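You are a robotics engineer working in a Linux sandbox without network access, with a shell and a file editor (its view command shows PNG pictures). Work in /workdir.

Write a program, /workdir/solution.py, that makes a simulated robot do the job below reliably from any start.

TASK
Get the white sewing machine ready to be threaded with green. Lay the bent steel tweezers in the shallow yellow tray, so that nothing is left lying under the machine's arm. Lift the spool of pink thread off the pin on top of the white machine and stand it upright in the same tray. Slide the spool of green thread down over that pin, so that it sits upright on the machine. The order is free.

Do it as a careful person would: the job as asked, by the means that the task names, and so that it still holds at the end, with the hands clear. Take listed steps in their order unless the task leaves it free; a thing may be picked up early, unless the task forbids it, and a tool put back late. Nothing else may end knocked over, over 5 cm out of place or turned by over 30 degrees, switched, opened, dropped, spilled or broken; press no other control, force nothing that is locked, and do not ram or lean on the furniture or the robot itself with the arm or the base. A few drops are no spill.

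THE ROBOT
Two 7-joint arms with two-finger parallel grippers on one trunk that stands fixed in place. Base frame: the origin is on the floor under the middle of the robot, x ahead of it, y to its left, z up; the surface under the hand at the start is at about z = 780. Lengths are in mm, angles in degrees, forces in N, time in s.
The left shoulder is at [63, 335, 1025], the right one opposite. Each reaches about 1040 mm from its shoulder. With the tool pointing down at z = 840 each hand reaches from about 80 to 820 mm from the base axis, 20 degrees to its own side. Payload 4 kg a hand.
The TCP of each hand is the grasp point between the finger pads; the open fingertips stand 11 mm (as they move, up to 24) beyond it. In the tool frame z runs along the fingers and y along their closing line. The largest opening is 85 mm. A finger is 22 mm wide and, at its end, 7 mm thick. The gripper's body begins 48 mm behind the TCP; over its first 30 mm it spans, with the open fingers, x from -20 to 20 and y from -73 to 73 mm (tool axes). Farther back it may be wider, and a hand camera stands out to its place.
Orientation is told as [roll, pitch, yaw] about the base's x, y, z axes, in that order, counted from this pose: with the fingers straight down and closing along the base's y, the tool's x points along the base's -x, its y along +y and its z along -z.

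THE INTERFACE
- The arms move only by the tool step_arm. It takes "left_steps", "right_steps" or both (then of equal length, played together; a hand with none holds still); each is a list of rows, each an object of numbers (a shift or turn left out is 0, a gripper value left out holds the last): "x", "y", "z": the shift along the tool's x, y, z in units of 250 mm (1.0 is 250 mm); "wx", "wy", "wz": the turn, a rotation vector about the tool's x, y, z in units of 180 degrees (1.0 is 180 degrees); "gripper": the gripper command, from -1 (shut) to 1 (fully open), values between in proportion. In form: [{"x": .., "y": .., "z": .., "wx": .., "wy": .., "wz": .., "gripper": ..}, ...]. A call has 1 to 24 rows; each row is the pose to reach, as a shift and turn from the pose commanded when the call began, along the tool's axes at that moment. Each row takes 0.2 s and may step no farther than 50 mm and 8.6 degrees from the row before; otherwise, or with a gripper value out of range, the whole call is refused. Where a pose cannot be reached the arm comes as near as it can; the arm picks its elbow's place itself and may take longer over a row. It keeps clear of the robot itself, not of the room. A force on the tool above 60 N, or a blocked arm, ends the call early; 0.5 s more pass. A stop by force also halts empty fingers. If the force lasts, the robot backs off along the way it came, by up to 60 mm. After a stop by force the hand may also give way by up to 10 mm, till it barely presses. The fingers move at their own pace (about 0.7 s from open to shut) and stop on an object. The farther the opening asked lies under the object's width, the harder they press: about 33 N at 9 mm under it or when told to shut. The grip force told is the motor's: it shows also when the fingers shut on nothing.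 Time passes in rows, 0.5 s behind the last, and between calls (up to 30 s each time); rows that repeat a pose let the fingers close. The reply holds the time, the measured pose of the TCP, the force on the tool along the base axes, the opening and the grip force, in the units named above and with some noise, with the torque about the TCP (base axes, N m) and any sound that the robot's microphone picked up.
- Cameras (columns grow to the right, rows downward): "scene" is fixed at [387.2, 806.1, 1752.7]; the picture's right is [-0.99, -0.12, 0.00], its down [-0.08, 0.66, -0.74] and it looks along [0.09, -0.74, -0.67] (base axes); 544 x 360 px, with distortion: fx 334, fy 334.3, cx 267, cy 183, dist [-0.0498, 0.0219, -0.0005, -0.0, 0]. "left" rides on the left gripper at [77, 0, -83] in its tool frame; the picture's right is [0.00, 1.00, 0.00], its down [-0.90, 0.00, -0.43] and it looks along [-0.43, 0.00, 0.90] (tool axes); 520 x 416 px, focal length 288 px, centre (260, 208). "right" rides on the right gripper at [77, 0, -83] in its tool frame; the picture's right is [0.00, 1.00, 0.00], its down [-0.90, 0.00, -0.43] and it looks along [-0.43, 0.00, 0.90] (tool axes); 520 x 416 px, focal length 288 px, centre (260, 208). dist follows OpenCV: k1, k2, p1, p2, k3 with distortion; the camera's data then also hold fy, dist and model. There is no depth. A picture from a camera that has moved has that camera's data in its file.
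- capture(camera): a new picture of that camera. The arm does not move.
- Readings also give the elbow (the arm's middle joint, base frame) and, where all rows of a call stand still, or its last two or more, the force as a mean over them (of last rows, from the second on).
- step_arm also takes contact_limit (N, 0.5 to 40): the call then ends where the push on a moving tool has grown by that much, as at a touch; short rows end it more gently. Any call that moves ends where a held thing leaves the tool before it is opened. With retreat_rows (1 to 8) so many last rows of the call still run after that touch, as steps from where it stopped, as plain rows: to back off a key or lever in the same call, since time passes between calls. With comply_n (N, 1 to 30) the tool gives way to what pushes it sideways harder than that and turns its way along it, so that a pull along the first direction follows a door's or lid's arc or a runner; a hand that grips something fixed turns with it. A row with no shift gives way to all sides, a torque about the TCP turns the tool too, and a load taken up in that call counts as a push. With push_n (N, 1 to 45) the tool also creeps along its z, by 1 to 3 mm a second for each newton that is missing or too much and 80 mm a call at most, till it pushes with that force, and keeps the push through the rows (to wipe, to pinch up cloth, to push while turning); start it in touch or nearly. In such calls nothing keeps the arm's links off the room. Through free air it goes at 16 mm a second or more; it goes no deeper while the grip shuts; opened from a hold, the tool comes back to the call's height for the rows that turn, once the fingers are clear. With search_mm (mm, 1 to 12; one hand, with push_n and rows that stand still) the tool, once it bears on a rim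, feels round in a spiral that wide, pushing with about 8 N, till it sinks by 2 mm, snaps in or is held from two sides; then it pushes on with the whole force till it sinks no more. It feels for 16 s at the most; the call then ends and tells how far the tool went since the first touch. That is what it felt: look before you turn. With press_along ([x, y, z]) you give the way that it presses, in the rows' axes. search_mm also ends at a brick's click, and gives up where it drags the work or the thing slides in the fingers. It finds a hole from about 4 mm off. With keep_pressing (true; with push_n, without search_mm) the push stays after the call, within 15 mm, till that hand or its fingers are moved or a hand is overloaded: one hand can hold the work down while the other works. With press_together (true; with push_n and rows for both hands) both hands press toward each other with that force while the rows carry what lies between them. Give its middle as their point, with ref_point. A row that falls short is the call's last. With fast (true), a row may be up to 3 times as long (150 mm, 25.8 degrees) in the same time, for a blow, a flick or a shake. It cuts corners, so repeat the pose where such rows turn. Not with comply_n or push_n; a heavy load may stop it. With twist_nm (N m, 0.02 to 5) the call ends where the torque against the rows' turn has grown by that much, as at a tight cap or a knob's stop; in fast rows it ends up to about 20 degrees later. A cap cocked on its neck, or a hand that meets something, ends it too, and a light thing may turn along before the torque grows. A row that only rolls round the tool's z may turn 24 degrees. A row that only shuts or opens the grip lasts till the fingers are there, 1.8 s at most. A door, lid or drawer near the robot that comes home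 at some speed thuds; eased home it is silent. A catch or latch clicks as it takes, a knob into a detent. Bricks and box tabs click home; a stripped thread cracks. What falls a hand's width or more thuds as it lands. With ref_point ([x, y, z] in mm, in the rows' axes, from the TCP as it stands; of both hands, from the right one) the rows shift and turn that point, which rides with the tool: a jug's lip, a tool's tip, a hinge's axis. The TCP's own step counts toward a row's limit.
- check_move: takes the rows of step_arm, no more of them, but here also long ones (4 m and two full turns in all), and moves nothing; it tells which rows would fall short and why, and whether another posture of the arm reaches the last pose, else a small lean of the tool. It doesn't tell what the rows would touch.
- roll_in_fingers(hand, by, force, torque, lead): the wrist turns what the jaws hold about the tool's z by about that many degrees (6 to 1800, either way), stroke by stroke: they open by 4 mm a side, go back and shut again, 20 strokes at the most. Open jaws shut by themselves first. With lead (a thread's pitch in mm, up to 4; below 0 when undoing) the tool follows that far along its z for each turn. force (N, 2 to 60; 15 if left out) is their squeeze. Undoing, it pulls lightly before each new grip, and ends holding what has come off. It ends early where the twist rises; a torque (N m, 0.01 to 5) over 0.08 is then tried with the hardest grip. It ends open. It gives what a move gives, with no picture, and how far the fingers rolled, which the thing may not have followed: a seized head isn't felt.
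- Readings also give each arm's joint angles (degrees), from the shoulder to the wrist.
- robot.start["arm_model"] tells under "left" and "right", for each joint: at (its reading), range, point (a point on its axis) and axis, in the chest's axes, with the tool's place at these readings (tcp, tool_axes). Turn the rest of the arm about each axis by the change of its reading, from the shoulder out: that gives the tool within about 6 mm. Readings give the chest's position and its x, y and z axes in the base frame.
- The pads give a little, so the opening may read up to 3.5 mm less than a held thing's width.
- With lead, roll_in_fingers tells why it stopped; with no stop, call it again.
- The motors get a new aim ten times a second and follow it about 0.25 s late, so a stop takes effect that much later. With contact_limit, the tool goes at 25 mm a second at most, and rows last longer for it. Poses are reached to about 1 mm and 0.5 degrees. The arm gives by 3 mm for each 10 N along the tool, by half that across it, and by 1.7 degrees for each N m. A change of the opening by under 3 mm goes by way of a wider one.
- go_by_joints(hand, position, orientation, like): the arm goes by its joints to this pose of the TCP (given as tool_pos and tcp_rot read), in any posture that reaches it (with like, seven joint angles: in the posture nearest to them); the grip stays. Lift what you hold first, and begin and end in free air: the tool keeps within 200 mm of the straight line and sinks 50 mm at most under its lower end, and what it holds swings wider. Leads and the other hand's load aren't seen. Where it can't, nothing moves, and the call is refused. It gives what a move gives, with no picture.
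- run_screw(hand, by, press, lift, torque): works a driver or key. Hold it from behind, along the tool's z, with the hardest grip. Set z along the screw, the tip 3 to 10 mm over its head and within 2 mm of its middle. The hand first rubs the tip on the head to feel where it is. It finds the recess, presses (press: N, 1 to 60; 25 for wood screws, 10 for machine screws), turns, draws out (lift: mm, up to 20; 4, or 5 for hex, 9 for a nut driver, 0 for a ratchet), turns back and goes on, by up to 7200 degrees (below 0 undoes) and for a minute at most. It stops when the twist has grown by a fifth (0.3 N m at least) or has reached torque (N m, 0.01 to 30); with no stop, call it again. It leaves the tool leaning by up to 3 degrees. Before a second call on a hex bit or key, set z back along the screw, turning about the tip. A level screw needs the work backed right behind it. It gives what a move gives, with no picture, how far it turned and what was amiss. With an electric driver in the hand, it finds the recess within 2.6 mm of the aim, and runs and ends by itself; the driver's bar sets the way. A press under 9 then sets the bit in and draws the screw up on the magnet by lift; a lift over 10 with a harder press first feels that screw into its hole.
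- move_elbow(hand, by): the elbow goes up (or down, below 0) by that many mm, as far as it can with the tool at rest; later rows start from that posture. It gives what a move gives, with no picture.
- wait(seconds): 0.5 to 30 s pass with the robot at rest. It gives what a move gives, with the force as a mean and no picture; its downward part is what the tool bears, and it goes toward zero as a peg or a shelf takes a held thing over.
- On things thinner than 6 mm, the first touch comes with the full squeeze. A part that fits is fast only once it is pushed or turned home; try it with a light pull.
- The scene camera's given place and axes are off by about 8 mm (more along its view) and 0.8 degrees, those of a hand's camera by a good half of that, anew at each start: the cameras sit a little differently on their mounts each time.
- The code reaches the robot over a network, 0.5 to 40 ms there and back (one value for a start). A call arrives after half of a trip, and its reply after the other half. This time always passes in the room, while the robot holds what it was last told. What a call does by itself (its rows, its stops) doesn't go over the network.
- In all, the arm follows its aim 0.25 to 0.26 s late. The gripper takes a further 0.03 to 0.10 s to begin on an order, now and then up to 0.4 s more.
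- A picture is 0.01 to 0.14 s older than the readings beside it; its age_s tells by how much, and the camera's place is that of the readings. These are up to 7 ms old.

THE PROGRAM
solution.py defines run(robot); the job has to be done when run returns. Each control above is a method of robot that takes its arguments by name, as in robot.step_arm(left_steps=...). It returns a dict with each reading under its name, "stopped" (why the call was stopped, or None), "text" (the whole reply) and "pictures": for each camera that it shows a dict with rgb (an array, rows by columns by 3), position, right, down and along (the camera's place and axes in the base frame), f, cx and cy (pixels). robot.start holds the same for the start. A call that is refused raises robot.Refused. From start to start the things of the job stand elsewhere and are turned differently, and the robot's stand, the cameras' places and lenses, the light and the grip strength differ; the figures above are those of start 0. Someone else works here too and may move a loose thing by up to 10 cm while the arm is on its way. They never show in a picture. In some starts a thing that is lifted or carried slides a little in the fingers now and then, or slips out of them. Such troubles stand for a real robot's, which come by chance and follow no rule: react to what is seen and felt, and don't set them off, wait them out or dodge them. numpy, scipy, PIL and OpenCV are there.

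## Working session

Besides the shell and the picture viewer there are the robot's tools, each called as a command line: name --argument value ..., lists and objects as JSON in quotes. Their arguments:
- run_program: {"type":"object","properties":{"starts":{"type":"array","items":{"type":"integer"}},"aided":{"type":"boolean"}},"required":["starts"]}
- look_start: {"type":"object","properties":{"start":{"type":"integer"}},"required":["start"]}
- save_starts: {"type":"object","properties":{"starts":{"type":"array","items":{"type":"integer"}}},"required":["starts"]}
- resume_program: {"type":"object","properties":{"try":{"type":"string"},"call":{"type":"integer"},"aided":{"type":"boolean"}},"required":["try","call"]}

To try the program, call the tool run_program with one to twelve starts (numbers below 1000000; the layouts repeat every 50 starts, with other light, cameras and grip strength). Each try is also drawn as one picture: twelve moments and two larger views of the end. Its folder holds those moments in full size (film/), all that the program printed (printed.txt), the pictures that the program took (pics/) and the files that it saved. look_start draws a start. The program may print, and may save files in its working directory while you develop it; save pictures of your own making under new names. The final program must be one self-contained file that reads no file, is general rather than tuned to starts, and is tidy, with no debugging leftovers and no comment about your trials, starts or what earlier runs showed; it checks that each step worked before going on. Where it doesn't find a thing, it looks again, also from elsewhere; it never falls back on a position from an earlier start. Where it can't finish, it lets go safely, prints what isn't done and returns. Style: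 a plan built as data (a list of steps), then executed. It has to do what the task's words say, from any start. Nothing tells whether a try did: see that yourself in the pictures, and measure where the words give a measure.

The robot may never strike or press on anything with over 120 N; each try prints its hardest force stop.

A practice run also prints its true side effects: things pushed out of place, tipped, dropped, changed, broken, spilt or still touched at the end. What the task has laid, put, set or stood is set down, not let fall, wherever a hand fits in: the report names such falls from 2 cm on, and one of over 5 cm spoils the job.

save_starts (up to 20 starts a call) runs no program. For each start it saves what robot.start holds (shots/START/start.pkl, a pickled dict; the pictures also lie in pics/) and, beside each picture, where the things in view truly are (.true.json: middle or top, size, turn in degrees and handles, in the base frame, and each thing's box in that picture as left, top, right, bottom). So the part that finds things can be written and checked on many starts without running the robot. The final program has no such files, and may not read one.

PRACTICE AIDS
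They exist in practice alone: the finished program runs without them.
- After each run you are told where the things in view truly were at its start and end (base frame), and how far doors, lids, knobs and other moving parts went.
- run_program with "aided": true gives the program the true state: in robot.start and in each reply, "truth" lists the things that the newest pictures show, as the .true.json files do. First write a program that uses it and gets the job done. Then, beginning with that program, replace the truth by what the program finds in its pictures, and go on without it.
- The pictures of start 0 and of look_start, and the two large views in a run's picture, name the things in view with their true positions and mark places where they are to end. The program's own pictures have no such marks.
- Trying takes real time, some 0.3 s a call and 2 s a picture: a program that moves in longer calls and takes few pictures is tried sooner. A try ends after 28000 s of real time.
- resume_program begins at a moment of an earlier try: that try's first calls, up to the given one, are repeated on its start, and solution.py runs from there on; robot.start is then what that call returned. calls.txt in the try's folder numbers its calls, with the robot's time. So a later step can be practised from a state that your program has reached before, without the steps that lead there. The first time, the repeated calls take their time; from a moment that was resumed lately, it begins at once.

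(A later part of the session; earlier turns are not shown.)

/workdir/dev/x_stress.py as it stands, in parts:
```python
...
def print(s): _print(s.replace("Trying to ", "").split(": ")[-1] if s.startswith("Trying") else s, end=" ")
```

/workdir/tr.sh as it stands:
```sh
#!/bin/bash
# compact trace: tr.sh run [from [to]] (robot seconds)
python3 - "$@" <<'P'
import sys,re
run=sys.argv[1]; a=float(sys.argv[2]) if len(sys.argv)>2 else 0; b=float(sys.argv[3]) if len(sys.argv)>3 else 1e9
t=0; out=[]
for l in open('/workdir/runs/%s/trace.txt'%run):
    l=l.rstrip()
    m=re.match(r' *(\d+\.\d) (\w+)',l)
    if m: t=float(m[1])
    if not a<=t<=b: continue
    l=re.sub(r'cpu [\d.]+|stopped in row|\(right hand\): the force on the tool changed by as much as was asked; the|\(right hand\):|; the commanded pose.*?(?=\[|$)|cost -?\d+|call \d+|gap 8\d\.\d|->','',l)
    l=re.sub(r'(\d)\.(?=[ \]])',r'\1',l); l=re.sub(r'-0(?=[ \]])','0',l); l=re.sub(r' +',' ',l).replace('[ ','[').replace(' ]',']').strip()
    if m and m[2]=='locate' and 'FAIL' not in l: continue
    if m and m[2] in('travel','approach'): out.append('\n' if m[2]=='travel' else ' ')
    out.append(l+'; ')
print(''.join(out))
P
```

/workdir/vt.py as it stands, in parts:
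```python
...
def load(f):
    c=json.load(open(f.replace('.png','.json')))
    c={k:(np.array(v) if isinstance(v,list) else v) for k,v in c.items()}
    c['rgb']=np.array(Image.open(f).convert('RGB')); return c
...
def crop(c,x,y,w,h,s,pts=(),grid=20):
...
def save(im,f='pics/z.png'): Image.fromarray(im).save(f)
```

```bash
cd /workdir; cat dev/b_arm.py; cat dev/x_stress.py dev/x_log.py; cat runs/069_start513/printed.txt; ls runs/069_start513
```

```text
# ---------------------------------------------------------------- the arm

class Kinematics:
    """Forward and inverse kinematics of one arm, for many postures at once."""

    def __init__(self, start, side):
        model, chest = start["arm_model"][side], np.array(start["chest position"])
        self.at = np.array(model["at"])
        self.low, self.high = np.array(model["range"]).T
        self.axis = np.array(model["axis"]) / np.linalg.norm(model["axis"], axis=1, keepdims=True)
        self.point = np.array(model["point"]) + chest
        self.tcp = np.array(model["tcp"]) + chest
        self.tool = Rot.from_matrix(np.array(model["tool_axes"]).T).as_matrix()

    def forward(self, q):
        """TCP, tool axes, joint points and Jacobian (lengths in units of 300 mm)."""
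        q = np.atleast_2d(q)
        rot, shift = np.tile(np.eye(3), (len(q), 1, 1)), np.zeros((len(q), 3))
        points, axes = [], []
        for j in range(7):
            points.append(rot @ self.point[j] + shift)
            axes.append(rot @ self.axis[j])
            angle, cross = np.radians(q[:, j] - self.at[j])[:, None, None], np.cross(np.eye(3), self.axis[j])
            rot = rot @ (np.eye(3) + np.sin(angle) * cross + (1 - np.cos(angle)) * (cross @ cross))
            shift = points[-1] - rot @ self.point[j]
        tcp, points, axes = rot @ self.tcp + shift, np.stack(points, 1), np.stack(axes, 1)
        return tcp, rot @ self.tool, points, np.concatenate([np.cross(axes, tcp[:, None] - points) / 300, axes], 2)

    def solve(self, pos, rot, q, rounds):
        """Postures near q that reach the poses, and which of them do."""
        for _ in range(rounds):
            tcp, tool, _, jac = self.forward(q)
            error = np.hstack([(pos - tcp) / 300, Rot.from_matrix(rot @ tool.transpose(0, 2, 1)).as_rotvec()])
            normal = jac.transpose(0, 2, 1) @ jac + 2e-3 * np.eye(6)
            step = (jac @ np.linalg.solve(normal, error[..., None]))[..., 0]
            step /= np.maximum(1, np.abs(step).max(1, keepdims=True) / 0.4)
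            q = np.clip(q + np.degrees(step), self.low + 1, self.high - 1)
        return q, np.linalg.norm(error, axis=1) < 0.005

    def link_points(self, q):
        """Points along the middle of the upper arm, the forearm and the wrist."""
        tcp, tool, points, _ = self.forward(q)
        chain = [points[:, 1], points[:, 3], points[:, 5], tcp - 190 * tool[:, :, 2]]
        return np.stack([a + (b - a) * t for a, b in zip(chain, chain[1:]) for t in np.linspace(0.2, 1, 5)], 1)

    def strain(self, q):
        """A cost that grows near the joints' limits and near singular postures."""
        margin = np.minimum(q - self.low, self.high - q)
        weakest = np.linalg.svd(self.forward(q)[3], compute_uv=False)[:, -1]
        return (np.maximum(0, 1 - margin / 20) ** 2).sum(1) * 60 + np.maximum(0, 1 - weakest / 0.2) ** 2 * 30


class Arm:
    """One arm: planned moves by its joints, straight moves of the tool, and the fingers."""
    LINK_RADIUS = 52

    def __init__(self, robot, side, obstacles):
        self.robot, self.side, self.obstacles = robot, side, obstacles
        self.kinematics = Kinematics(robot.start, side)
        self.random = np.random.default_rng(0)
        self.reply = robot.start
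        self.pos, self.rot = self.measured()    # the pose that is commanded
        self.load = []                          # points on what the hand holds, in the tool frame

    def reading(self, name):
        return np.array(self.reply[f"{self.side}_{name}"], float)

    def measured(self):
        turn = Rot.from_euler("xyz", self.reading("tcp_rot"), degrees=True)
        return self.reading("tool_pos"), turn.as_matrix() @ TOOL_AT_ZERO

    @property
    def gap(self):
        return float(self.reading("finger_gap"))

    def step(self, rows, **options):
        self.reply = self.robot.step_arm(**{f"{self.side}_steps": rows}, **options)
        if self.reply["stopped"]:
            self.pos, self.rot = self.measured()
        return not self.reply["stopped"]

    def line(self, pos, rot=None, stride=25, **options):
        """Move the tool straight to a pose; False if it was stopped on the way."""
        rot = self.rot if rot is None else rot
        while True:
            shift = self.rot.T @ (pos - self.pos)
            turn = Rot.from_matrix(self.rot.T @ rot).as_rotvec(degrees=True)
            count = int(max(np.linalg.norm(shift) / stride, np.linalg.norm(turn) / 5)) + 1
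            shares = np.arange(1, min(count, 24) + 1) / count
            rows = [dict(zip(("x", "y", "z", "wx", "wy", "wz"), (np.r_[shift / 250, turn / 180] * s).tolist()))
                    for s in shares]
            if not self.step(rows, **options):
                return False
            self.pos = self.pos + self.rot @ shift * shares[-1]
            self.rot = self.rot @ Rot.from_rotvec(turn * shares[-1], degrees=True).as_matrix()
            if count <= 24:
                return True

    def rest(self):
        self.reply = self.robot.wait(seconds=0.5)

    def trim(self):
        """Take out what is left between the commanded and the measured pose."""
        wanted = self.pos, self.rot
        self.rest()
        self.pos, self.rot = self.measured()
        self.line(*wanted)

    def grip(self, *gaps):
        """Move the fingers through these openings."""
        self.step([{"gripper": float(np.clip(gap / 42.5 - 1, -1, 1))} for gap in gaps])

    def link_clearance(self, q):
        points = self.kinematics.link_points(q)
        tcp, tool, joints, _ = self.kinematics.forward(q)
        hand = tcp[:, None] - tool[:, None, :, 2] * np.array([0, 60, 120])[:, None]
        upper = np.concatenate([joints[:, 1:2], points[:, :4]], 1)
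        own = np.linalg.norm(hand[:, :, None] - upper[:, None], axis=-1).min((1, 2)) - 160
        return np.minimum(own, clearance(self.obstacles(), points[:, 1:]).min(1) - self.LINK_RADIUS)

    def postures(self, options):
        """For options (cost, poses) the postures from which the poses can be passed in turn, cheapest first."""
        if not options:
            return []
        kin, now = self.kinematics, self.reading("joint angles")
        each = int(np.clip(1500 // len(options), 8, 60))
        owner = np.repeat(np.arange(len(options)), each)
        easy = np.array([0, 45, 0, 95, 0, 0, 0])
        q = easy + self.random.normal(size=(len(owner), 7)) * [45, 20, 35, 25, 50, 40, 60]
        q[::each] = now
        cost, first = np.array([option[0] for option in options], float)[owner], None
        strain = np.zeros(len(owner))
        for k in range(len(options[0][1])):
            pos, rot = (np.array([option[1][k][i] for option in options])[owner] for i in (0, 1))
            before = q
            q, good = kin.solve(pos, rot, q, 20 if k else 45)
            first = first if k else q
            room = self.link_clearance(q)
            good &= (room > 15) & (np.minimum(q - kin.low, kin.high - q).min(1) > 4)
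            if k:
                good &= np.abs(q - before).max(1) < 50
            strain = np.maximum(strain, kin.strain(q) + np.maximum(0, 70 - room) * 0.5)
            owner, q, first, cost, strain = (a[good] for a in (owner, q, first, cost, strain))
            if not len(owner):
                return []
        cost += strain + np.abs(first - now).max(1) * 0.1 + np.abs(first - easy) @ [0.03, 0.1, 0.08, 0, 0.06, 0, 0.06]
        return [(owner[i], first[i]) for i in np.argsort(cost)]

    def room(self, q):
        """The least room round the arm, the hand and what it may hold, in each posture."""
        tcp, tool, _, _ = self.kinematics.forward(q)
        points = tcp[:, None] + np.vstack([hand_points(self.gap)[::2], *self.load]) @ tool.transpose(0, 2, 1)
        return np.minimum(self.link_clearance(q), clearance(self.obstacles(), points).min(1))

    def is_free(self, *postures):
        """Whether the way keeps 35 mm of room; near its two ends it may be as tight as they are."""
        legs = [np.linspace(a, b, int(np.abs(b - a).max() / 2) + 2) for a, b in zip(postures, postures[1:])]
        room = self.room(np.vstack(legs))
        steps = np.arange(len(room))
        needed = np.minimum(35, np.minimum(room[0] - 2 + steps, room[-1] - 2 + steps[::-1]))
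        return bool((room >= needed).all())

    def route(self, goal):
        """Postures that lead to the goal with room to spare, or None."""
        now = self.reading("joint angles")
        if self.is_free(now, goal):
            return [goal]
        share = self.random.uniform(0, 1, (600, 1))
        vias = now + (goal - now) * share + self.random.normal(size=(600, 7)) * self.random.uniform(4, 30, (600, 1))
        vias = np.clip(vias, self.kinematics.low + 5, self.kinematics.high - 5)
        vias = vias[self.room(vias) > 60]
        length = np.linalg.norm(vias - now, axis=1) + np.linalg.norm(vias - goal, axis=1)
        firsts, lasts = [], []
        for via in vias[np.argsort(length)]:
            outward, onward = self.is_free(now, via), self.is_free(via, goal)
            pairs = [[via, last] for last in lasts if outward] + [[first, via] for first in firsts if onward]
            for way in [[via]] * (outward and onward) + pairs[:6]:
                if self.is_free(now, *way, goal):
                    return [*way, goal]
            firsts += [via] * outward
            lasts += [via] * onward
        return None

    def swing(self, goal, pose=None):
        """Go straight in joint space, in pieces short enough for the robot to take them as they are."""
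        now = self.reading("joint angles")
        tcp = self.kinematics.forward(np.linspace(now, goal, 21))[0]
        bulge = np.linalg.norm(tcp - np.linspace(tcp[0], tcp[-1], 21), axis=1).max()
        if bulge > 110 or tcp[:, 2].min() < min(tcp[0, 2], tcp[-1, 2]) - 30:
            return self.swing((now + goal) / 2) and self.swing(goal, pose)
        pos, rot = pose or [a[0] for a in self.kinematics.forward(goal)[:2]]
        with warnings.catch_warnings():
            warnings.simplefilter("ignore")
            angles = Rot.from_matrix(rot @ TOOL_AT_ZERO).as_euler("xyz", degrees=True)
        try:
            self.reply = self.robot.go_by_joints(hand=self.side, position=pos.tolist(), orientation=angles.tolist(),
                                                 like=goal.tolist())
        except self.robot.Refused:
            return False
        self.pos, self.rot = self.measured() if self.reply["stopped"] else (pos, rot)
        return not self.reply["stopped"]

    def travel(self, options):
        """Go to the first pose of the best option (cost, poses, ...) that can be carried out, and return it."""
        ranked = self.postures(options)
        for index, goal in [ranked[k * k] for k in range(12) if k * k < len(ranked)]:
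            route, before = self.route(goal), self.reply
            if route and all(self.swing(via) for via in route[:-1]) and self.swing(goal, options[index][1][0]):
                return options[index]
            if self.reply is not before and self.reply["stopped"]:
                break
        return None




# ---- dev stress: let things fall at random points of their carries
class S: budget = None; rng = None; count = {}
_shut2 = Job.shut_on
def shut_on2(job, name, *a):
    _shut2(job, name, *a)
    if S.rng is None: S.rng = np.random.default_rng()
    S.count[name] = S.count.get(name, 0) + 1; S.name = name; S.job = job
    S.budget = S.rng.uniform(70, {"tweezers": 520, "pink spool": 950, "green spool": 680}[name]) if S.rng.uniform() < (1 if S.count[name] == 1 else .15) else None
Job.shut_on = shut_on2
def let_fall(arm, way):
    S.budget = None; d = arm.rot.T @ unit(way) * S.rng.uniform(3, 12) / 250; g = (arm.gap + 9) / 42.5 - 1
    note('   DROP', S.name, np.round(arm.pos - at_height(S.job.pin, 0)))
    arm.step([dict(x=d[0] * k, y=d[1] * k, z=d[2] * k, **({'gripper': g} if k > 1 else {})) for k in (1, 2, 3)]); arm.grip(0); arm.pos, arm.rot = arm.measured()
    arm.reply = dict(arm.reply, stopped="dropped"); return False
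_swing, _line = Arm.swing, Arm.line
def swing(arm, goal, pose=None):
    if S.budget is None or not arm.load: return _swing(arm, goal, pose)
    qs = np.linspace(arm.reading("joint angles"), goal, 41); tcp = arm.kinematics.forward(qs)[0]; L = np.cumsum(np.linalg.norm(np.diff(tcp, axis=0), axis=1))
    b, S.budget = S.budget, None
    if L[-1] < b + 35:
        r = _swing(arm, goal, pose); S.budget = max(1, b - L[-1]); return r
    k = int(np.searchsorted(L, b)) + 1
    return _swing(arm, qs[k]) and let_fall(arm, tcp[k] - tcp[k - 1])
def line(arm, pos, rot=None, **k):
    if S.budget is not None and arm.load:
        way = pos - arm.pos; L = np.linalg.norm(way)
        if L > S.budget + 35 and 'contact_limit' not in k: _line(arm, arm.pos + way * S.budget / L, **k); return let_fall(arm, way)
        S.budget = max(1, S.budget - L)
    return _line(arm, pos, rot, **k)
Arm.swing, Arm.line = swing, line
_print = print
def print(s): _print(s.replace("Trying to ", "").split(": ")[-1] if s.startswith("Trying") else s, end=" ")


# ---- dev logging
import pickle,time,os,traceback
np.set_printoptions(precision=1,suppress=True,linewidth=200)
LOG=[]; NOTE=[]
def note(*a):
    NOTE.append(' '.join(str(x) for x in a)); open('trace.txt','a').write(NOTE[-1]+'\n')
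def _wrap(cls,name,show=lambda r:''):
    f=getattr(cls,name)
    def g(self,*a,**k):
        t=time.process_time(); arm=self if isinstance(self,Arm) else self.arm
        args=[x if isinstance(x,(str,int)) else np.round(x) for x in a if isinstance(x,(str,int,float,np.ndarray)) and np.ndim(x)<2][:4]
        try: r=f(self,*a,**k)
        except Failure as e: note('%6.1f'%arm.reply['clock'],name,*args,'FAIL',e); raise
        note('%6.1f'%arm.reply['clock'],name,*args,'->',show(r),'cpu %.1f'%(time.process_time()-t)); return r
    setattr(cls,name,g)
def _pose(p): return '%s yaw %d dip %d'%(np.round(p[0]),yaw_of(np.cross(UP,p[1][:,1])),np.degrees(np.arctan2(-p[1][2,2],p[1][2,0])))
_wrap(Arm,'travel',lambda r:r and 'cost %.0f '%r[0]+_pose(r[1][0]))
_wrap(Job,'approach',lambda r:_pose(r[1][-1])); _wrap(Job,'lower',lambda r:'%.1f'%r); _wrap(Job,'seated',str); _wrap(Job,'release')
_wrap(Survey,'locate',lambda r:'%s %s'%r)
_step=Arm.step
def step(self,rows,**k):
    r=_step(self,rows,**k)
    if not r or 'push_n' in k: note('   stop',str(self.reply['stopped'])[:90],self.reading('tool_pos'),self.reading('ft_force'),'gap',self.gap)
    return r
Arm.step=step
_shut=Job.shut_on
def shut_on(self,*a): _shut(self,*a); note('   shut',a[0],'gap',self.arm.gap,self.hold.middle,np.round(self.hold.axis*100))
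Job.shut_on=shut_on
class Tap:
    def __init__(s,robot): s.r=robot; s.last=None; s.n=0
    def __getattr__(s,k):
        v=getattr(s.r,k)
        if k in('step_arm','go_by_joints','wait','capture'):
            def g(**a):
                try: r=v(**a)
                except s.r.Refused as e: note('   REFUSED',k,np.round(a.get('position',0)),np.round(a.get('like',0)),str(e)[:200]); raise
                s.n+=1
                if k=='go_by_joints': open('joints.txt','a').write('%d %.1f %s %s\n'%(s.n,r['clock'],np.round(a['like']),np.round(r[a['hand']+'_joint angles'])))
                if k=='capture': s.last=r
                if k=='go_by_joints' and r['stopped']: note('   STOP joints',r['stopped'])
                return r
            return g
        return v
TRUE={'tray':'empty parts tray','tweezers':'bent tweezers','pink spool':'thread spool','green spool':'thread spool'}
def _err(job,name,th):
    T=[o for o in job.robot.last.get('truth',[]) if o['name']==TRUE[name]]
    if not T: return '%s%s/%d'%(name[:2],np.round(th.middle),th.yaw)+('' if name not in SPOOLS or th.upright else 'LY' if th.lying else 'INV')
    o=min(T,key=lambda o:np.linalg.norm(th.middle-(o.get('centre') or o['top']))); d=th.middle-(o.get('centre') or o['top'])
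    a='%d/%d'%(np.degrees(np.arccos(np.clip(th.axis[2],-1,1))),o['tilt'])+(' y%d'%th.yaw if th.lying else '') if name in SPOOLS else '%d'%wrapped(th.yaw-o['yaw'],180)
    return '%s err%s %s'%(name[:2],np.round(d),a)
_picture=Survey.picture
def picture(self):
    v=_picture(self); r=self.robot.last
    LOG.append(dict(tag='%d'%len(LOG),pic=r['pictures']['right'],truth=r.get('truth',[]),pose=self.arm.measured(),gap=self.arm.gap,mount=np.median(self.mounts or [np.zeros(4)],axis=0),gains=np.median(self.gains or [np.ones(3)],axis=0),pin=self.pin,facing=self.facing,held=self.held,things={k:tuple(t) for k,t in self.things.items()}))
    note('   pic',len(LOG)-1,'call',self.robot.n,'gap %.1f'%v.gap,'hold %s %s'%(self.hold.middle,_err(self,self.held,self.hold.moved(*self.arm.measured()))) if self.held else '')
    return v
Survey.picture=picture
CL=[0]; _ft=find_tweezers
def find_tweezers(*a):
    r=_ft(*a); CL[0]=r[0]; return r
_look=Survey.look
def look(self,near=None):
    t=time.process_time(); s=_look(self,near); LOG[-1]['near']=near
    note('   saw',' | '.join(_err(self,n,self.things[n]) for n in sorted(s)),'' if near is None else 'clarity %.2f'%CL[0],'cpu %.1f'%(time.process_time()-t)); return s
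Survey.look=look
_run=run
def run(robot):
    try: _run(Tap(robot))
    except Exception: traceback.print_exc(); note(traceback.format_exc())
    pickle.dump(LOG,open('log.pkl','wb'))
the fingers lost the tweezers. the fingers lost the tweezers. the fingers lost the pink spool. the pink spool has to be laid down and taken anew. calls.txt
film
film.png
joints.txt
pics
printed.txt
solution.py
trace.txt
```

```bash
cd /workdir; ./tr.sh 069_start513 | tail -22; tail -14 runs/069_start513/calls.txt | cut -c1-260; tail -5 runs/069_start513/joints.txt; ls runs/069_start513/pics | tail -6; ls runs/069_start513/film
```

```text
15.1 travel [385 -150 1300] yaw 0 dip 22; pic 0; 
21.7 travel [754 -100 1130] yaw 11 dip 24; pic 1; 
30.4 travel [561 -287 1009] yaw 75 dip 33; pic 2; saw gr err[-1 -1 0] 0/0 | tr err[-2 -5 0] 0; 
35.6 travel [634 96 877] yaw 75 dip 33; pic 3; saw tr err[0 -1 0] 0; 
41.5 travel [831 -39 923] yaw 15 dip 26; pic 4; saw tw err[-2 0 -2] 0 clarity 0.89; 
51.5 travel [860 -26 929] yaw 0 dip 25; pic 5; saw tw err[-1 1 -2] 1 clarity 0.89;  54.3 approach tweezers [961 -24 883] yaw 0 dip 25; stop 8 [961 -23.3 878.7] [-0.3 0.5 1] gap 56.4; 62.3 lower [961 -24 877] 1.3; shut tweezers gap 1.7 [-13.2 0.1 12.7] [42 0 91]; DROP tweezers [-212 274 923]; 
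73.1 travel None;  73.1 approach tray FAIL the fingers lost the tweezers; 
75.0 travel [674 49 896] yaw 30 dip 41; pic 6; saw gr err[0 0 0] 0/0 | tr err[0 0 0] 0 | tw err[1 0 4] 0 clarity 1.01; 
86.4 travel [753 102 907] yaw 25 dip 59; pic 7; saw tr err[0 0 0] 0 | tw err[0 -1 4] -1 clarity 0.83;  90.3 approach tweezers [802 125 812] yaw 24 dip 59; stop 8 [801.8 124.4 806.3] [0.1 -0.1 1] gap 26.5; 98.5 lower [802 125 806] 0.0; shut tweezers gap 8.5 [-14.9 0.2 17.6] [86 0 50]; STOP joints stopped the held thing left the tool; 
105.9 travel None;  105.9 approach tray FAIL the fingers lost the tweezers; 
108.4 travel [595 57 896] yaw 60 dip 41; pic 8; saw gr err[0 -1 0] 0/0 | tr err[-1 -1 0] 0 | tw err[1 0 4] 0 clarity 1.00; 
119.8 travel [682 83 907] yaw 32 dip 59; pic 9; saw gr err[0 -1 0] 0/0 | tr err[0 -1 0] 0 | tw err[1 -1 4] 0 clarity 0.72;  124.1 approach tweezers [728 111 812] yaw 32 dip 59; stop 8 [728 110.9 806] [0.1 -0.1 0.8] gap 26.6; 132.0 lower [728 111 806] -0.3; shut tweezers gap 7.8 [-15 -0.2 17.2] [87 0 50]; 
138.9 travel [632 171 938] yaw 57 dip 49; pic 10 gap 7.8 hold [-15 -0.2 17.2] tw err[-1 0 3] -1; saw tr err[-1 -1 0] 0;  141.0 approach tray [670 230 815] yaw 57 dip 57; stop 3 [670 230.1 810.7] [-0.1 0 1.7] gap 7.8; 151.4 lower [670 230 811] -0.1; 152.3 release 18; 
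156.3 travel [653 169 940] yaw 75 dip 66; pic 11; saw tr err[0 -3 0] 0 | tw err[1 -1 3] 0 clarity 0.91; 
164.0 travel [872 -155 1156] yaw 0 dip 26; pic 12; saw pi err[1 0 -1] 0/0; 
168.3 travel [925 -169 1159] yaw 10 dip 23; pic 13; saw pi err[1 0 -1] 0/0;  170.7 approach pink spool [997 -156 1162] yaw 10 dip 23; shut pink spool gap 27.8 [-6.4 0.2 8.9] [92 0 -39]; pic 14 gap 27.8 hold [-6.9 0 9] pi err[1 0 -1] 0/0; pic 15 gap 27.8 hold [-6.9 0.1 8.9] pi err[0 0 -1] 0/1; DROP pink spool [-380 288 933]; 
200.4 travel None;  200.4 approach tray FAIL the fingers lost the pink spool; 
202.8 travel [521 45 879] yaw 45 dip 33; pic 16; saw gr err[0 0 0] 0/0 | tr err[0 -3 0] 0; 
213.8 travel [562 -287 1009] yaw 75 dip 33; pic 17; saw gr err[0 0 0] 0/0 | pi err[-2 -2 0] 90/90 y103 | tr err[0 -3 0] 0; 
218.6 travel [768 -123 889] yaw 60 dip 33; pic 18; saw gr err[-1 0 0] 0/0 | pi err[0 -1 0] 90/90 y103 | tr err[0 -3 0] 0; 
231.9 travel [790 -17 925] yaw 13 dip 65; pic 19; saw gr err[-2 0 1] 0/0 | pi err[0 0 0] 90/90 y105;  235.7 approach pink spool [831 -7 869] yaw 15 dip 65; shut pink spool gap 43.1 [-1.8 -0.6 15.1] [0 -100 0]; 
253.4 travel [600 -218 919] yaw 0 dip 70; pic 20 gap 43.1 hold [-1.8 -0.6 15.1] pi err[-2 0 0] 90/90 y90; saw gr err[0 1 0] 0/0;  255.7 approach [600 -218 809] yaw 0 dip 70; stop 14 [599.4 -217.5 809] [0.2 -0.2 0.6] gap 43.1; 262.6 lower [600 -218 809] -0.2; stop 1: the simulation cannot go on[600.3 -201.6 815.4] [-2504.7 329.7 5499.1] gap 0.1; 262.8 release 54.0; 
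118 232.9 s wait
119 232.9 s capture
120 235.7 s step_arm
121 236.7 s step_arm
122 242.1 s step_arm
123 245.9 s step_arm
124 248.8 s step_arm
125 253.4 s go_by_joints
126 254.4 s wait
127 254.5 s capture
128 255.7 s step_arm
129 259.2 s step_arm
130 262.6 s step_arm
131 262.8 s step_arm
112 218.6 [  4.  55.  11.  77.  95. -55. -61.] [  4.  55.  11.  76.  95. -55. -61.]
115 225.5 [ 21.  49.  -2.  61.  75. -29. -46.] [ 21.  49.  -2.  61.  76. -29. -47.]
116 230.0 [ 28.  44.   6.  35.  24.  47. -17.] [ 28.  44.   6.  35.  24.  46. -17.]
117 231.9 [ 26.  57.   3.  41.   2.  57. -12.] [ 26.  57.   3.  41.   3.  57. -12.]
125 253.4 [ 17.  28.   4.  99.   5.  34. -17.] [ 17.  28.   4.  99.   5.  34. -18.]
139_right.json
139_right.png
145_right.json
145_right.png
154_right.json
154_right.png
00_0s.png
01_27s.png
02_41s.png
03_60s.png
04_73s.png
05_98s.png
06_118s.png
07_139s.png
08_156s.png
09_189s.png
10_210s.png
11_256s.png
```

View /workdir/runs/069_start513/film.png

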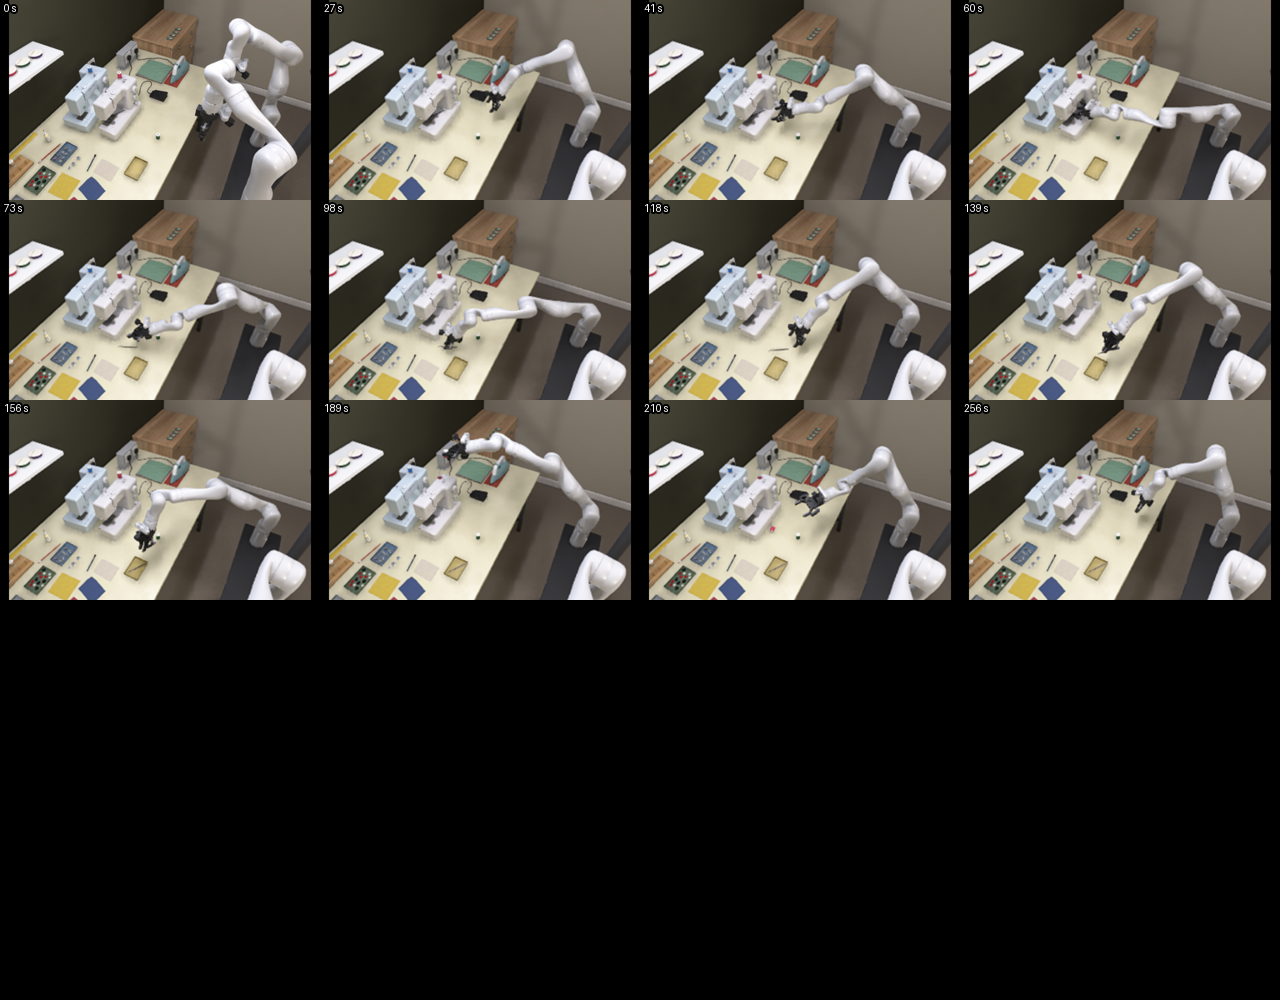

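```bash
cd /workdir; for r in 526 531; do echo == $r; cat runs/069_start$r/printed.txt | cut -c1-700; echo; ./tr.sh 069_start$r | grep -n -A7 DROP | tail -16 | cut -c1-420; done
```

```text
== 526
the fingers lost the tweezers. the fingers lost the pink spool. Cannot stand the pink spool in the tray: there is no sight of the pink spool. there is no clear way to the place. there is no clear way to the place. there is no clear way to the place. there is no clear way to the place. there is no clear way to the place. Cannot stand the pink spool in the tray: there is no sight of the pink spool. there is no clear way to the place. there is no clear way to the place. there is no clear way to the place. there is no clear way to the place. there is no clear way to the place. Cannot stand the pink spool in the tray: there is no sight of the pink spool. the fingers lost the green spool. the gree

76-632.0 travel None;  632.0 approach FAIL the fingers lost the green spool; 
77-633.8 travel [284 -467 879] yaw 75 dip 33; pic 70; saw gr err[0 3 0] 0/0; 
78-654.8 travel [357 -27 938] yaw 75 dip 66; pic 71; saw tr err[0 1 0] 0 | tw err[-1 -1 -1] 0 clarity 0.84; 
79-662.3 travel [545 -388 1139] yaw 15 dip 26; pic 72; saw; 
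80-670.7 travel [261 -486 1009] yaw 75 dip 33; pic 73; saw gr err[0 3 0] 0/0 | tr err[0 1 0] 0; 
81-674.8 travel [321 -244 1009] yaw 90 dip 33; pic 74; saw tr err[0 1 0] 0; 
82-677.7 travel [420 -335 1009] yaw 75 dip 33; pic 75; saw gr err[0 3 0] 0/0 | tr err[0 1 0] 0; 
--
168:1350.5 travel [314 -366 877] yaw 100 dip 29; pic 156; saw gr err[-1 1 0] 0/0 | tr err[0 1 0] 0;  1353.1 approach green spool [301 -299 872] yaw 100 dip 29; shut green spool gap 26.8 [-7.5 1.3 11.2] [87 0 -50]; DROP green spool [-359 39 876]; 
169-1371.8 travel None;  1371.8 approach FAIL the fingers lost the green spool; 
170-1373.8 travel [332 -446 879] yaw 75 dip 33; pic 157; saw gr err[1 2 0] 90/90 y157 | tr err[0 1 0] 0; 
171-1386.0 travel [384 -319 932] yaw -22 dip 85; pic 158; saw gr err[-1 1 0] 90/90 y158;  1388.9 approach green spool [390 -323 868] yaw -21 dip 85; shut green spool gap 26.7 [-0.1 0.5 14.1] [-100 0 -9]; 
172-1406.3 travel [362 -295 918] yaw -89 dip 85; pic 159 gap 26.7 hold [-0.1 0.5 14.1] gr err[0 1 0] 89/90 y90; saw tr err[0 1 0] 0;  1408.2 approach [362 -295 808] yaw -89 dip 85; stop 14 [361.6 -294.5 807.9] [1 0.4 1.4] gap 26.7; 1415.0 lower [362 -295 808] -0.2; 1415.9 release 38.0; 
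173-1426.8 travel [327 -425 889] yaw 75 dip 33; pic 160; saw gr err[0 2 0] 90/90 y-90 | tr err[0 1 0] 0; 
174-1442.0 travel [362 -359 921] yaw -90 dip 119; pic 161; saw gr err[-1 1 0] 90/90 y-89 | tr err[0 1 0] 0;  1445.1 approach green spool [362 -310 869] yaw -89 dip 119; shut green spool gap 26.7 [-4 0 20.3] [87 0 -50]; 
175-1466.3 travel [627 -368 1162] yaw 10 dip 29; pic 162 gap 26.7 hold [-3.6 -0.2 21.1] gr err[0 0 -1] 0/0; saw;  1468.4 approach [685 -357 1106] yaw 10 dip 30; stop 6 [686.3 -356 1152.3] [-0.4 0.4 1.3] gap 26.7; 1474.8 lower [685 -357 1106] 46.1; pic 163 gap 26.7 hold [-3.3 0.2 19.9] gr err[0 -1 0] 1/1; 1475.8 seated False; stop 2 it sank and bears again, or is held from two sides; the com [685.6 -358.2 1105.9] [0.5
== 531
the fingers lost the tweezers. the fingers lost the tweezers. the fingers lost the pink spool. the pink spool has to be laid down and taken anew. the fingers missed the green spool. the fingers lost the green spool. the fingers lost the green spool. there is no clear way to the green spool. there is no clear way to the green spool. there is no clear way to the green spool. there is no clear way to the green spool. there is no clear way to the green spool. there is no clear way to the green spool. there is no clear way to the green spool. there is no clear way to the green spool. there is no clear way to the green spool. there is no clear way to the green spool. there is no clear way to the g

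24-275.6 travel [521 -18 924] yaw 89 dip 116; pic 21; saw gr err[-2 3 0] 0/0 | pi err[-1 1 0] 90/90 y89;  279.5 approach pink spool [521 -63 869] yaw 89 dip 116; shut pink spool gap 26.6 [-4.6 -0.1 19.9] [90 0 -44]; 
25-302.4 travel [451 -15 897] yaw 75 dip 25; pic 22 gap 27.0 hold [-8.1 0.1 21.9] pi err[0 1 0] 0/0; saw tr err[-2 3 0] 0;  306.0 approach tray [476 85 820] yaw 75 dip 26; stop 14 [476.5 86 820.2] [-0.8 -0.1 1] gap 27.0; 314.5 lower [476 85 820] -0.2; 315.4 release 38.0; 
--
30:349.7 travel [489 -320 877] yaw 70 dip 29; pic 27; saw gr err[0 2 0] 0/0 | pi err[-1 5 -3] 0/0 | tr err[-1 2 0] 0;  352.4 approach green spool [512 -256 872] yaw 70 dip 29; shut green spool gap 26.7 [-6.3 0.9 10.4] [87 0 -50]; DROP green spool [-38 -170 1047]; 
31-373.7 travel None;  373.7 approach FAIL the fingers lost the green spool; 
32-375.7 travel [654 -447 879] yaw 15 dip 33; pic 28; saw; 
33-383.8 travel [361 -386 1009] yaw 75 dip 33; pic 29; saw gr err[-1 4 0] 90/90 y64 | pi err[-1 5 -3] 0/0 | tr err[-1 2 0] 0; 
34-387.4 travel [437 -378 889] yaw 75 dip 33; pic 30; saw gr err[0 3 0] 90/90 y65 | tr err[-1 2 0] 0; 
35:410.3 travel [499 -191 921] yaw 65 dip 119; pic 31; saw gr err[-1 1 0] 90/90 y64;  414.0 approach green spool [477 -239 869] yaw 64 dip 119; shut green spool gap 26.8 [-4.7 0.9 19.7] [86 0 -50]; DROP green spool [-118 98 1170]; 
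36-433.5 travel None;  433.5 approach FAIL the fingers lost the green spool; 
37-440.1 travel [582 -132 927] yaw -14 dip 26; pic 32; saw gr err[1 1 0] 180/180; 
38-442.6 travel None;  442.6 approach green spool FAIL there is no clear way to the green spool; 
39-457.9 travel [626 -313 896] yaw 75 dip 33; pic 33; saw gr err[-1 2 0] 180/180 | pi err[-1 5 -3] 0/0 | tr err[-1 2 0] 0; 
40-458.9 travel None;  458.9 approach green spool FAIL there is no clear way to the green spool; 
41-460.9 travel [624 -312 896] yaw 75 dip 33; pic 34; saw gr err[0 3 0] 180/180 | pi err[-1 5 -3] 0/0 | tr err[-1 2 0] 0; 
42-468.8 travel [446 70 938] yaw 75 dip 66; pic 35; saw tr err[-1 1 0] 0 | tw err[-1 2 3] 0 clarity 0.92; 
```

```bash
cd /workdir; cat tm4.py; cat tm.py | head -60; cat mock.py | head -40
```

```text
"""grasp coverage for spools that have rolled till they touch something. tm4.py seed count"""
from tm import *
import io,contextlib,collections
rng=np.random.default_rng(int(sys.argv[1])); J={}; C=collections.defaultdict(list)
def rim(t): return np.vstack([t.along(-21.5,0,21.5)+np.cross(UP,t.axis)*s for s in(-14,0,14)])
for k in range(int(sys.argv[2])):
    n=int(rng.choice([3,9,13,26,10,17,22]))
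    if n not in J:
        J[n]=Job(Mock(n,Kinematics))
        with contextlib.redirect_stdout(io.StringIO()): J[n].park_left(); J[n].find_machine()
        J[n].T0=dict(J[n].things)
    j=J[n]; T=j.things=dict(j.T0); tray=T['tray']; name=rng.choice(list(SPOOLS)); kind=rng.choice(os.environ.get('K','bedfront,bytray,intray,bed,left,right,pedal,other').split(','))
    T['tweezers']=Tweezers(tray.middle+4*UP,heading(57))
    if name=='green spool': T['pink spool']=Spool(tray.middle+[-14,36,21.5],UP)
    walls=j.machine+j.loose(name)
    free=lambda t:clearance(walls,rim(t)).min()>0 and clearance(walls,t.along(-21,0,21)-11*UP).min()>0
    for _ in range(3000):
        yaw=rng.choice([0,90,180,270])+rng.normal()*rng.choice([2,25])
        if kind=='bedfront': p=j.from_pin(-170,rng.uniform(-70,280),TABLE)
        if kind=='bytray': p=at_height(tray.middle,TABLE)+rng.uniform(-110,110,3)*[1,1,0]
        if kind=='intray': p=tray.middle+rng.uniform(-1,1,3)*[30,45,0]
        if kind=='bed': p=j.from_pin(rng.uniform(-100,-10),rng.uniform(70,250),BED)
        if kind=='left': p=j.from_pin(rng.uniform(-120,110),rng.uniform(280,520),TABLE)
        if kind=='right': p=j.from_pin(rng.uniform(-120,60),rng.uniform(-170,-80),TABLE)
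        if kind=='pedal': p=j.from_pin(rng.uniform(-290,-100),rng.uniform(-280,-120),TABLE)
        if kind=='other': name='pink spool'; T['pink spool']=j.T0['pink spool']; walls=j.machine+j.loose(name); p=at_height(T['green spool'].middle,TABLE)+rng.uniform(-50,50,3)*[1,1,0]
        t=Spool(p+14*UP,heading(yaw))
        if not free(t) or (tray.inside(p)>0)!=(kind=='intray'): continue
        for d in range(120):
            u=t._replace(middle=t.middle+np.cross(UP,t.axis)*.5)
            if not free(u): break
            t=u
        if d<119 and j.rests(t.middle,BED if kind=='bed' else TABLE): break
    else: continue
    T[name]=t._replace(middle=t.middle+rng.normal(size=3)*[1,1,0]); t0=time.time(); o=j.spool_grasps(name); P=j.arm.postures(o); C[kind].append(bool(P)); C['t'].append(time.time()-t0)
    if not P: print('FAIL',n,kind,name[:2],np.round((t.middle-(tray.middle if 'tray' in kind else j.pin))[:2]),int(yaw),len(o),flush=True)
print({str(k):'%.2f/%d'%(np.mean(v),len(v)) for k,v in C.items()})
"""planner test on the kinematics-only mock; things are taken from the truth"""
import sys,time,os,numpy as np
os.environ['OMP_NUM_THREADS']='1'
from mock import Mock
src=''.join(open('dev/'+f).read() for f in('a_head.py','b_arm.py','c_see.py','d_find.py','e_job.py')); exec(src)
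np.set_printoptions(precision=1,suppress=True,linewidth=200)
V=os.environ.get('V')
def picture(s): return None
def look(s,near=None): return {'tray','pink spool','green spool','tweezers'}
def find_machine(s):
    T=s.robot.start['truth']; pin=np.array([o['top'] for o in T if 'pin' in o['name']][0]); s.arm.travel([(0,[(s.OVERVIEW,aim(0,22))])]); s.set_machine(pin)
    assert s.face(s.from_pin(-95,85,1050),12,43,270)
    g=[o['centre'] for o in T if o['name']=='thread spool' and o['centre'][2]<900][0]
    s.things={'pink spool':Spool(pin+UP*21.5,UP),'green spool':Spool(np.array(g),UP),'tray':Tray(s.from_pin(-332,385,782),heading(90)),'tweezers':Tweezers(s.from_pin(-34,130,863),heading(62))}
    MOD(s)
def MOD(s): pass
def lower(s,pos,rot=None,force=2): s.arm.line(pos,rot); return 0
_shut=Job.shut_on
def shut_on(s,name,t,*w):
    h=t.relative_to(*s.arm.measured())
    if name in SPOOLS: h=h._replace(axis=unit(h.axis*([0,1,0] if abs(h.axis[1])>.8 else [1,0,1])))
    s.take(name,h); s.robot.gap['right']=1.5 if name=='tweezers' else 27.+15*abs(s.hold.axis[1]); s.arm.rest()
_app=Job.approach
def approach(s,plan,target=None):
    t=time.time(); r=_app(s,plan,target); R=r[1][-1][1]
    print(' %s y%d d%d c%d'%((target or '-')[:4],yaw_of(np.cross(UP,R[:,1])),np.degrees(np.arctan2(-R[2,2],R[2,0])),r[0])+(' %.0fs'%(time.time()-t) if V else ''),end=';'); return r
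_rel=Job.release
def release(s,gap):
    n=s.held; _rel(s,gap); t=s.things[n]
    s.things[n]=t._replace(middle=at_height(t.middle,786),axis=heading(t.yaw)) if n=='tweezers' else t._replace(axis=UP) if not t.lying else Spool(at_height(t.middle,794),heading(t.yaw))
Job.release=release
_draw=Job.draw_tweezers_out
def draw_tweezers_out(s):
    o=s.approach(s.tweezers_drags,'tweezers'); d=o[1][3][0]-o[1][2][0]; t=s.things['tweezers']; R=o[1][2][1]
    hook=o[1][2][0]+R@[-11,0,24]; a=(hook-t.middle)@t.axis; print(' DRAG',end='')
    if abs(a)<20: s.things['tweezers']=t._replace(middle=t.middle+d*.8)
    else:
        far=t.along(-np.sign(a)*35)[0]; ax=unit(t.along(a)[0]+d*.8-far); s.things['tweezers']=Tweezers(far+ax*35,ax)
Job.draw_tweezers_out=draw_tweezers_out
Survey.picture=picture; Survey.look=look; Survey.find_machine=find_machine; Job.lower=lower; Job.shut_on=shut_on; Job.approach=approach
if __name__=='__main__':
  for n in map(int,sys.argv[1:]):
    m=Mock(n,Kinematics); t=time.time(); print(n,end=''); run(m); print('   sim',round(m.t),'cpu',round(time.time()-t,1),len(m.bad),m.bad[:1],m.bad[-1:])
"""kinematics-only stand-in for the robot, for planner tests"""
import pickle,json,numpy as np,warnings
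from scipy.spatial.transform import Rotation as Rot
R0=np.diag([-1.,1,-1])
class Mock:
    class Refused(Exception): pass
    def __init__(s,n,Kin):
        s.start=pickle.load(open(f'shots/{n}/start.pkl','rb'))
        s.start['truth']=json.load(open(f'shots/{n}/pics/000_scene.true.json'))['things']
        s.K={a:Kin(s.start,a) for a in('left','right')}; s.q={a:s.K[a].at.copy() for a in s.K}
        s.gap={a:85. for a in s.K}; s.f={a:0. for a in s.K}; s.t=0; s.bad=[]; s.trav=0
    def rep(s):
        r=dict(stopped=None,clock=s.t,text='')
        for a in s.K:
            p,R,_,_=s.K[a].forward(s.q[a])
            with warnings.catch_warnings():
                warnings.simplefilter('ignore'); e=Rot.from_matrix(R[0]@R0).as_euler('xyz',degrees=True)
            r.update({a+'_tool_pos':p[0].tolist(),a+'_tcp_rot':e.tolist(),a+'_joint angles':s.q[a].tolist(),a+'_finger_gap':s.gap[a],a+'_gripper_force':s.f[a],a+'_ft_force':[0,0,0]})
        return r
    def wait(s,seconds): return s.rep()
    def capture(s,camera): return dict(truth=s.start['truth'],pictures={camera:None})
    def go_by_joints(s,hand,position,orientation,like):
        R=Rot.from_euler('xyz',orientation,degrees=True).as_matrix()@R0
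        q,ok=s.K[hand].solve(np.array(position),R,np.array([like]),10); s.t+=1+np.abs(q[0]-s.q[hand]).max()/20; s.q[hand]=q[0]; return s.rep()
    def step_arm(s,left_steps=None,right_steps=None,**k):
        a='left' if left_steps else 'right'; p,R,_,_=s.K[a].forward(s.q[a]); p=p[0];R=R[0]
        for r in left_steps or right_steps:
            if 'gripper' in r: s.gap[a]=(r['gripper']+1)*42.5; s.f[a]=40.*(r['gripper']==-1)
            P=p+R@[r.get(c,0)*250 for c in 'xyz']; Q=R@Rot.from_rotvec([r.get(c,0)*np.pi for c in('wx','wy','wz')]).as_matrix()
            q,ok=s.K[a].solve(P,Q,s.q[a][None],8); s.q[a]=q[0]; s.t+=.2
            if not ok[0]: s.bad.append(np.round(P))
        s.t+=.5
        return s.rep()
```

```bash
cd /workdir; ./tr.sh 069_start526 | grep -n -B1 -A3 -E "DROP pink|no clear way to the place" | head -30 | cut -c1-330; ./tr.sh 069_start531 | grep -B3 "missed" | cut -c1-400; for r in 509 510; do echo == $r; cut -c1-400 runs/069_start$r/printed.txt; echo; ./tr.sh 069_start$r | grep -o "DROP [a-z ]*\[[^]]*\]"; done
```

```text
22-197.0 travel [580 -388 1156] yaw 15 dip 26; pic 19; saw pi err[1 1 -1] 0/0; 
23:200.6 travel [633 -380 1168] yaw 20 dip 29; pic 20; saw pi err[1 1 -1] 0/0;  202.9 approach pink spool [698 -356 1163] yaw 20 dip 29; shut pink spool gap 27.0 [-5.8 0.4 10.5] [87 0 -50]; pic 21 gap 27.0 hold [-0.9 0 15.3] pi err[7 3 1] 21/0; pic 22 gap 27.0 hold [-6 -0.1 9.5] pi err[0 0 0] 0/0; DROP pink spool [-25 -2 1200]; 
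24-223.7 travel [545 -388 1139] yaw 15 dip 26; pic 23; saw; 
25-231.8 travel [261 -486 1009] yaw 75 dip 33; pic 24; saw gr err[0 1 0] 0/0 | tr err[0 1 0] 0; 
26-235.9 travel [321 -244 1009] yaw 90 dip 33; pic 25; saw gr err[0 1 0] 0/0 | tr err[0 1 0] 0; 
--
58-470.0 travel [267 -176 877] yaw 130 dip 29; pic 57; saw gr err[-1 1 0] 0/0 | tr err[-1 1 0] 0;  472.6 approach green spool [222 -124 872] yaw 130 dip 29; shut green spool gap 27.9 [-6.8 -0.7 10.1] [87 0 -50]; 
59:483.6 travel None;  483.6 approach FAIL there is no clear way to the place; 
60-486.6 travel [329 -397 900] yaw 105 dip 30; pic 58 gap 27.9 hold [-7.6 0.1 8.8] gr err[0 0 0] 1/0; saw tr err[-1 1 0] 0;  489.0 approach [302 -300 812] yaw 105 dip 28; stop 14 [302.3 -300.5 812.4] [0.9 0 0.3] gap 27.9; 497.3 lower [302 -300 812] 0.0; 498.2 release 39.0; 
61-501.8 travel [267 -426 896] yaw 75 dip 33; pic 59; saw gr err[0 2 0] 0/0 | tr err[-1 1 0] 0; 
62-506.4 travel [315 -367 877] yaw 100 dip 29; pic 60; saw gr err[0 1 0] 0/0 | tr err[-1 1 0] 0;  509.0 approach green spool [302 -300 872] yaw 100 dip 29; shut green spool gap 27.8 [-6.8 -0.6 8.7] [87 0 -50]; 
63:520.0 travel None;  520.0 approach FAIL there is no clear way to the place; 
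64-522.4 travel [329 -396 899] yaw 105 dip 29; pic 61 gap 27.8 hold [-7.7 -0.1 7.3] gr err[0 0 0] 1/0; saw tr err[-1 1 0] 0;  524.8 approach [302 -299 812] yaw 105 dip 28; stop 14 [301.2 -298.1 811.7] [0.4 0.6 0.2] gap 27.8; 533.1 lower [302 -299 812] -0.0; 534.1 release 39.0; 
65-537.6 travel [267 -424 896] yaw 75 dip 33; pic 62; saw gr err[0 2 0] 0/0 | tr err[-1 1 0] 0; 
66-542.2 travel [314 -367 877] yaw 100 dip 29; pic 63; saw gr err[0 1 0] 0/0 | tr err[-1 1 0] 0;  544.7 approach green spool [301 -299 872] yaw 100 dip 29; shut green spool gap 27.2 [-6.5 0.4 9.2] [86 0 -50]; 
67:556.2 travel None;  556.2 approach FAIL there is no clear way to the place; 
68-558.5 travel [328 -397 900] yaw 105 dip 30; pic 64 gap 27.2 hold [-7.3 0 7.6] gr err[0 -1 0] 1/0; saw tr err[-1 1 0] 0;  561.0 approach [302 -299 812] yaw 105 dip 28; stop 14 [301.7 -299.1 811.9] [0.1 -0.6 0.5] gap 27.2; 569.2 lower [302 -299 812] 0.4; 570.1 release 38.0; 
69-573.7 travel [267 -425 897] yaw 75 dip 33; pic 65; saw gr err[0 3 0] 0/0 | tr err[-1 1 0] 0; 
70-578.8 travel [314 -367 877] yaw 100 dip 29; pic 66; saw gr err[-1 2 0] 0/0 | tr err[-1 1 0] 0;  581.3 approach green spool [301 -299 872] yaw 100 dip 29; shut green spool gap 26.6 [-5.2 -1 10.2] [87 0 -50]; 
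71:592.3 travel None;  592.3 approach FAIL there is no clear way to the place; 
72-594.7 travel [330 -398 899] yaw 105 dip 30; pic 67 gap 26.6 hold [-5.9 0.1 8.7] gr err[1 0 0] 1/0; saw tr err[-1 1 0] 0;  597.1 approach [302 -301 811] yaw 105 dip 28; stop 14 [302.1 -300.4 811] [0.4 0.5 0.6] gap 26.6; 605.4 lower [302 -301 811] 0.1; 606.4 release 38.0; 
73-609.7 travel [267 -425 896] yaw 75 dip 33; pic 68; saw gr err[0 2 0] 0/0 | tr err[-1 1 0] 0; 
74-614.3 travel [314 -367 877] yaw 100 dip 29; pic 69; saw gr err[-1 1 0] 0/0 | tr err[-1 1 0] 0;  617.0 approach green spool [301 -299 872] yaw 100 dip 29; shut green spool gap 27.6 [-6.4 -0.1 10.3] [87 0 -50]; 
75:627.8 travel None;  627.8 approach FAIL there is no clear way to the place; DROP green spool [-386 20 881]; 
76-632.0 travel None;  632.0 approach FAIL the fingers lost the green spool; 
77-633.8 travel [284 -467 879] yaw 75 dip 33; pic 70; saw gr err[0 3 0] 0/0; 
78-654.8 travel [357 -27 938] yaw 75 dip 66; pic 71; saw tr err[0 1 0] 0 | tw err[-1 -1 -1] 0 clarity 0.84; 
--
113-913.9 travel [320 -357 877] yaw 90 dip 29; pic 106; saw gr err[0 2 0] 0/0 | tr err[0 1 0] 0;  916.5 approach green spool [319 -288 872] yaw 90 dip 29; shut green spool gap 27.5 [-6.3 -0.5 10.3] [87 0 -50]; 
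114:927.7 travel None;  927.7 approach FAIL there is no clear way to the place; 
== 509
the fingers lost the tweezers. the fingers lost the tweezers. the fingers lost the tweezers. the fingers lost the pink spool. Cannot stand the pink spool in the tray: there is no sight of the pink spool. the fingers lost the green spool. the green spool has to be laid down and taken anew. the fingers lost the green spool. Cannot slide the green spool over the pin: there is no sight of the green sp

DROP tweezers [-192 209 927]
DROP tweezers [-193 235 920]
DROP tweezers [-297 336 948]
DROP pink spool [-214 301 1054]
DROP green spool [-194 137 1059]
DROP green spool [-261 257 1149]
== 510
the fingers lost the tweezers. the fingers lost the tweezers. the fingers lost the pink spool. Cannot stand the pink spool in the tray: there is no sight of the pink spool. the fingers lost the green spool. Cannot slide the green spool over the pin: there is no sight of the green spool. Cannot stand the pink spool in the tray: there is no sight of the pink spool. Cannot slide the green spool over 

DROP tweezers [-199 311 927]
DROP pink spool [-125 -4 1286]
DROP green spool [-302 144 952]
```

```bash
cd /workdir; ls runs/069_start509 runs/069_start509/film; python3 - <<'P'
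from PIL import Image
import glob
ims=[]
for r in (509,510):
    im=Image.open(f'runs/069_start{r}/film.png'); print(im.size); ims.append(im.crop((0,600,im.size[0],im.size[1])))
o=Image.new('RGB',(ims[0].size[0],sum(i.size[1] for i in ims)))
y=0
for i in ims: o.paste(i,(0,y)); y+=i.size[1]
o.save('pics/z.png')
import pickle,numpy as np
for r in (509,510):
    L=pickle.load(open(f'runs/069_start{r}/log.pkl','rb')); last=None
    for k,e in enumerate(L):
        s=[tuple(np.round(np.array(o['centre'])-[*e['pin'][:2],0],-1).astype(int).tolist()) for o in e['truth'] if o['name']=='thread spool' and e['pin'] is not None]
        for t in s:
            if t not in (last or set()): print(r,k,t); last=(last or set())|{t}
P
```

```text
runs/069_start509:
calls.txt
film
film.png
joints.txt
log.pkl
pics
printed.txt
solution.py
trace.txt

runs/069_start509/film:
00_0s.png
01_59s.png
02_116s.png
03_177s.png
04_276s.png
05_440s.png
06_680s.png
07_884s.png
08_1092s.png
09_1276s.png
10_1578s.png
11_1906s.png
(1280, 1000)
(1280, 1000)
509 1 (0, 0, 1090)
509 1 (-500, 240, 800)
509 15 (210, 40, 1090)
509 17 (0, 0, 1150)
509 18 (-820, -600, 10)
509 53 (-170, 150, 790)
509 55 (-340, 60, 900)
509 56 (-340, 60, 790)
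509 58 (-520, 270, 60)
510 1 (0, 0, 1090)
510 1 (-440, 160, 800)
510 2 (-440, 150, 800)
510 18 (200, 40, 1090)
510 20 (0, 0, 1150)
510 20 (210, 40, 1090)
510 21 (-390, -40, 10)
510 56 (-480, 10, 10)
```

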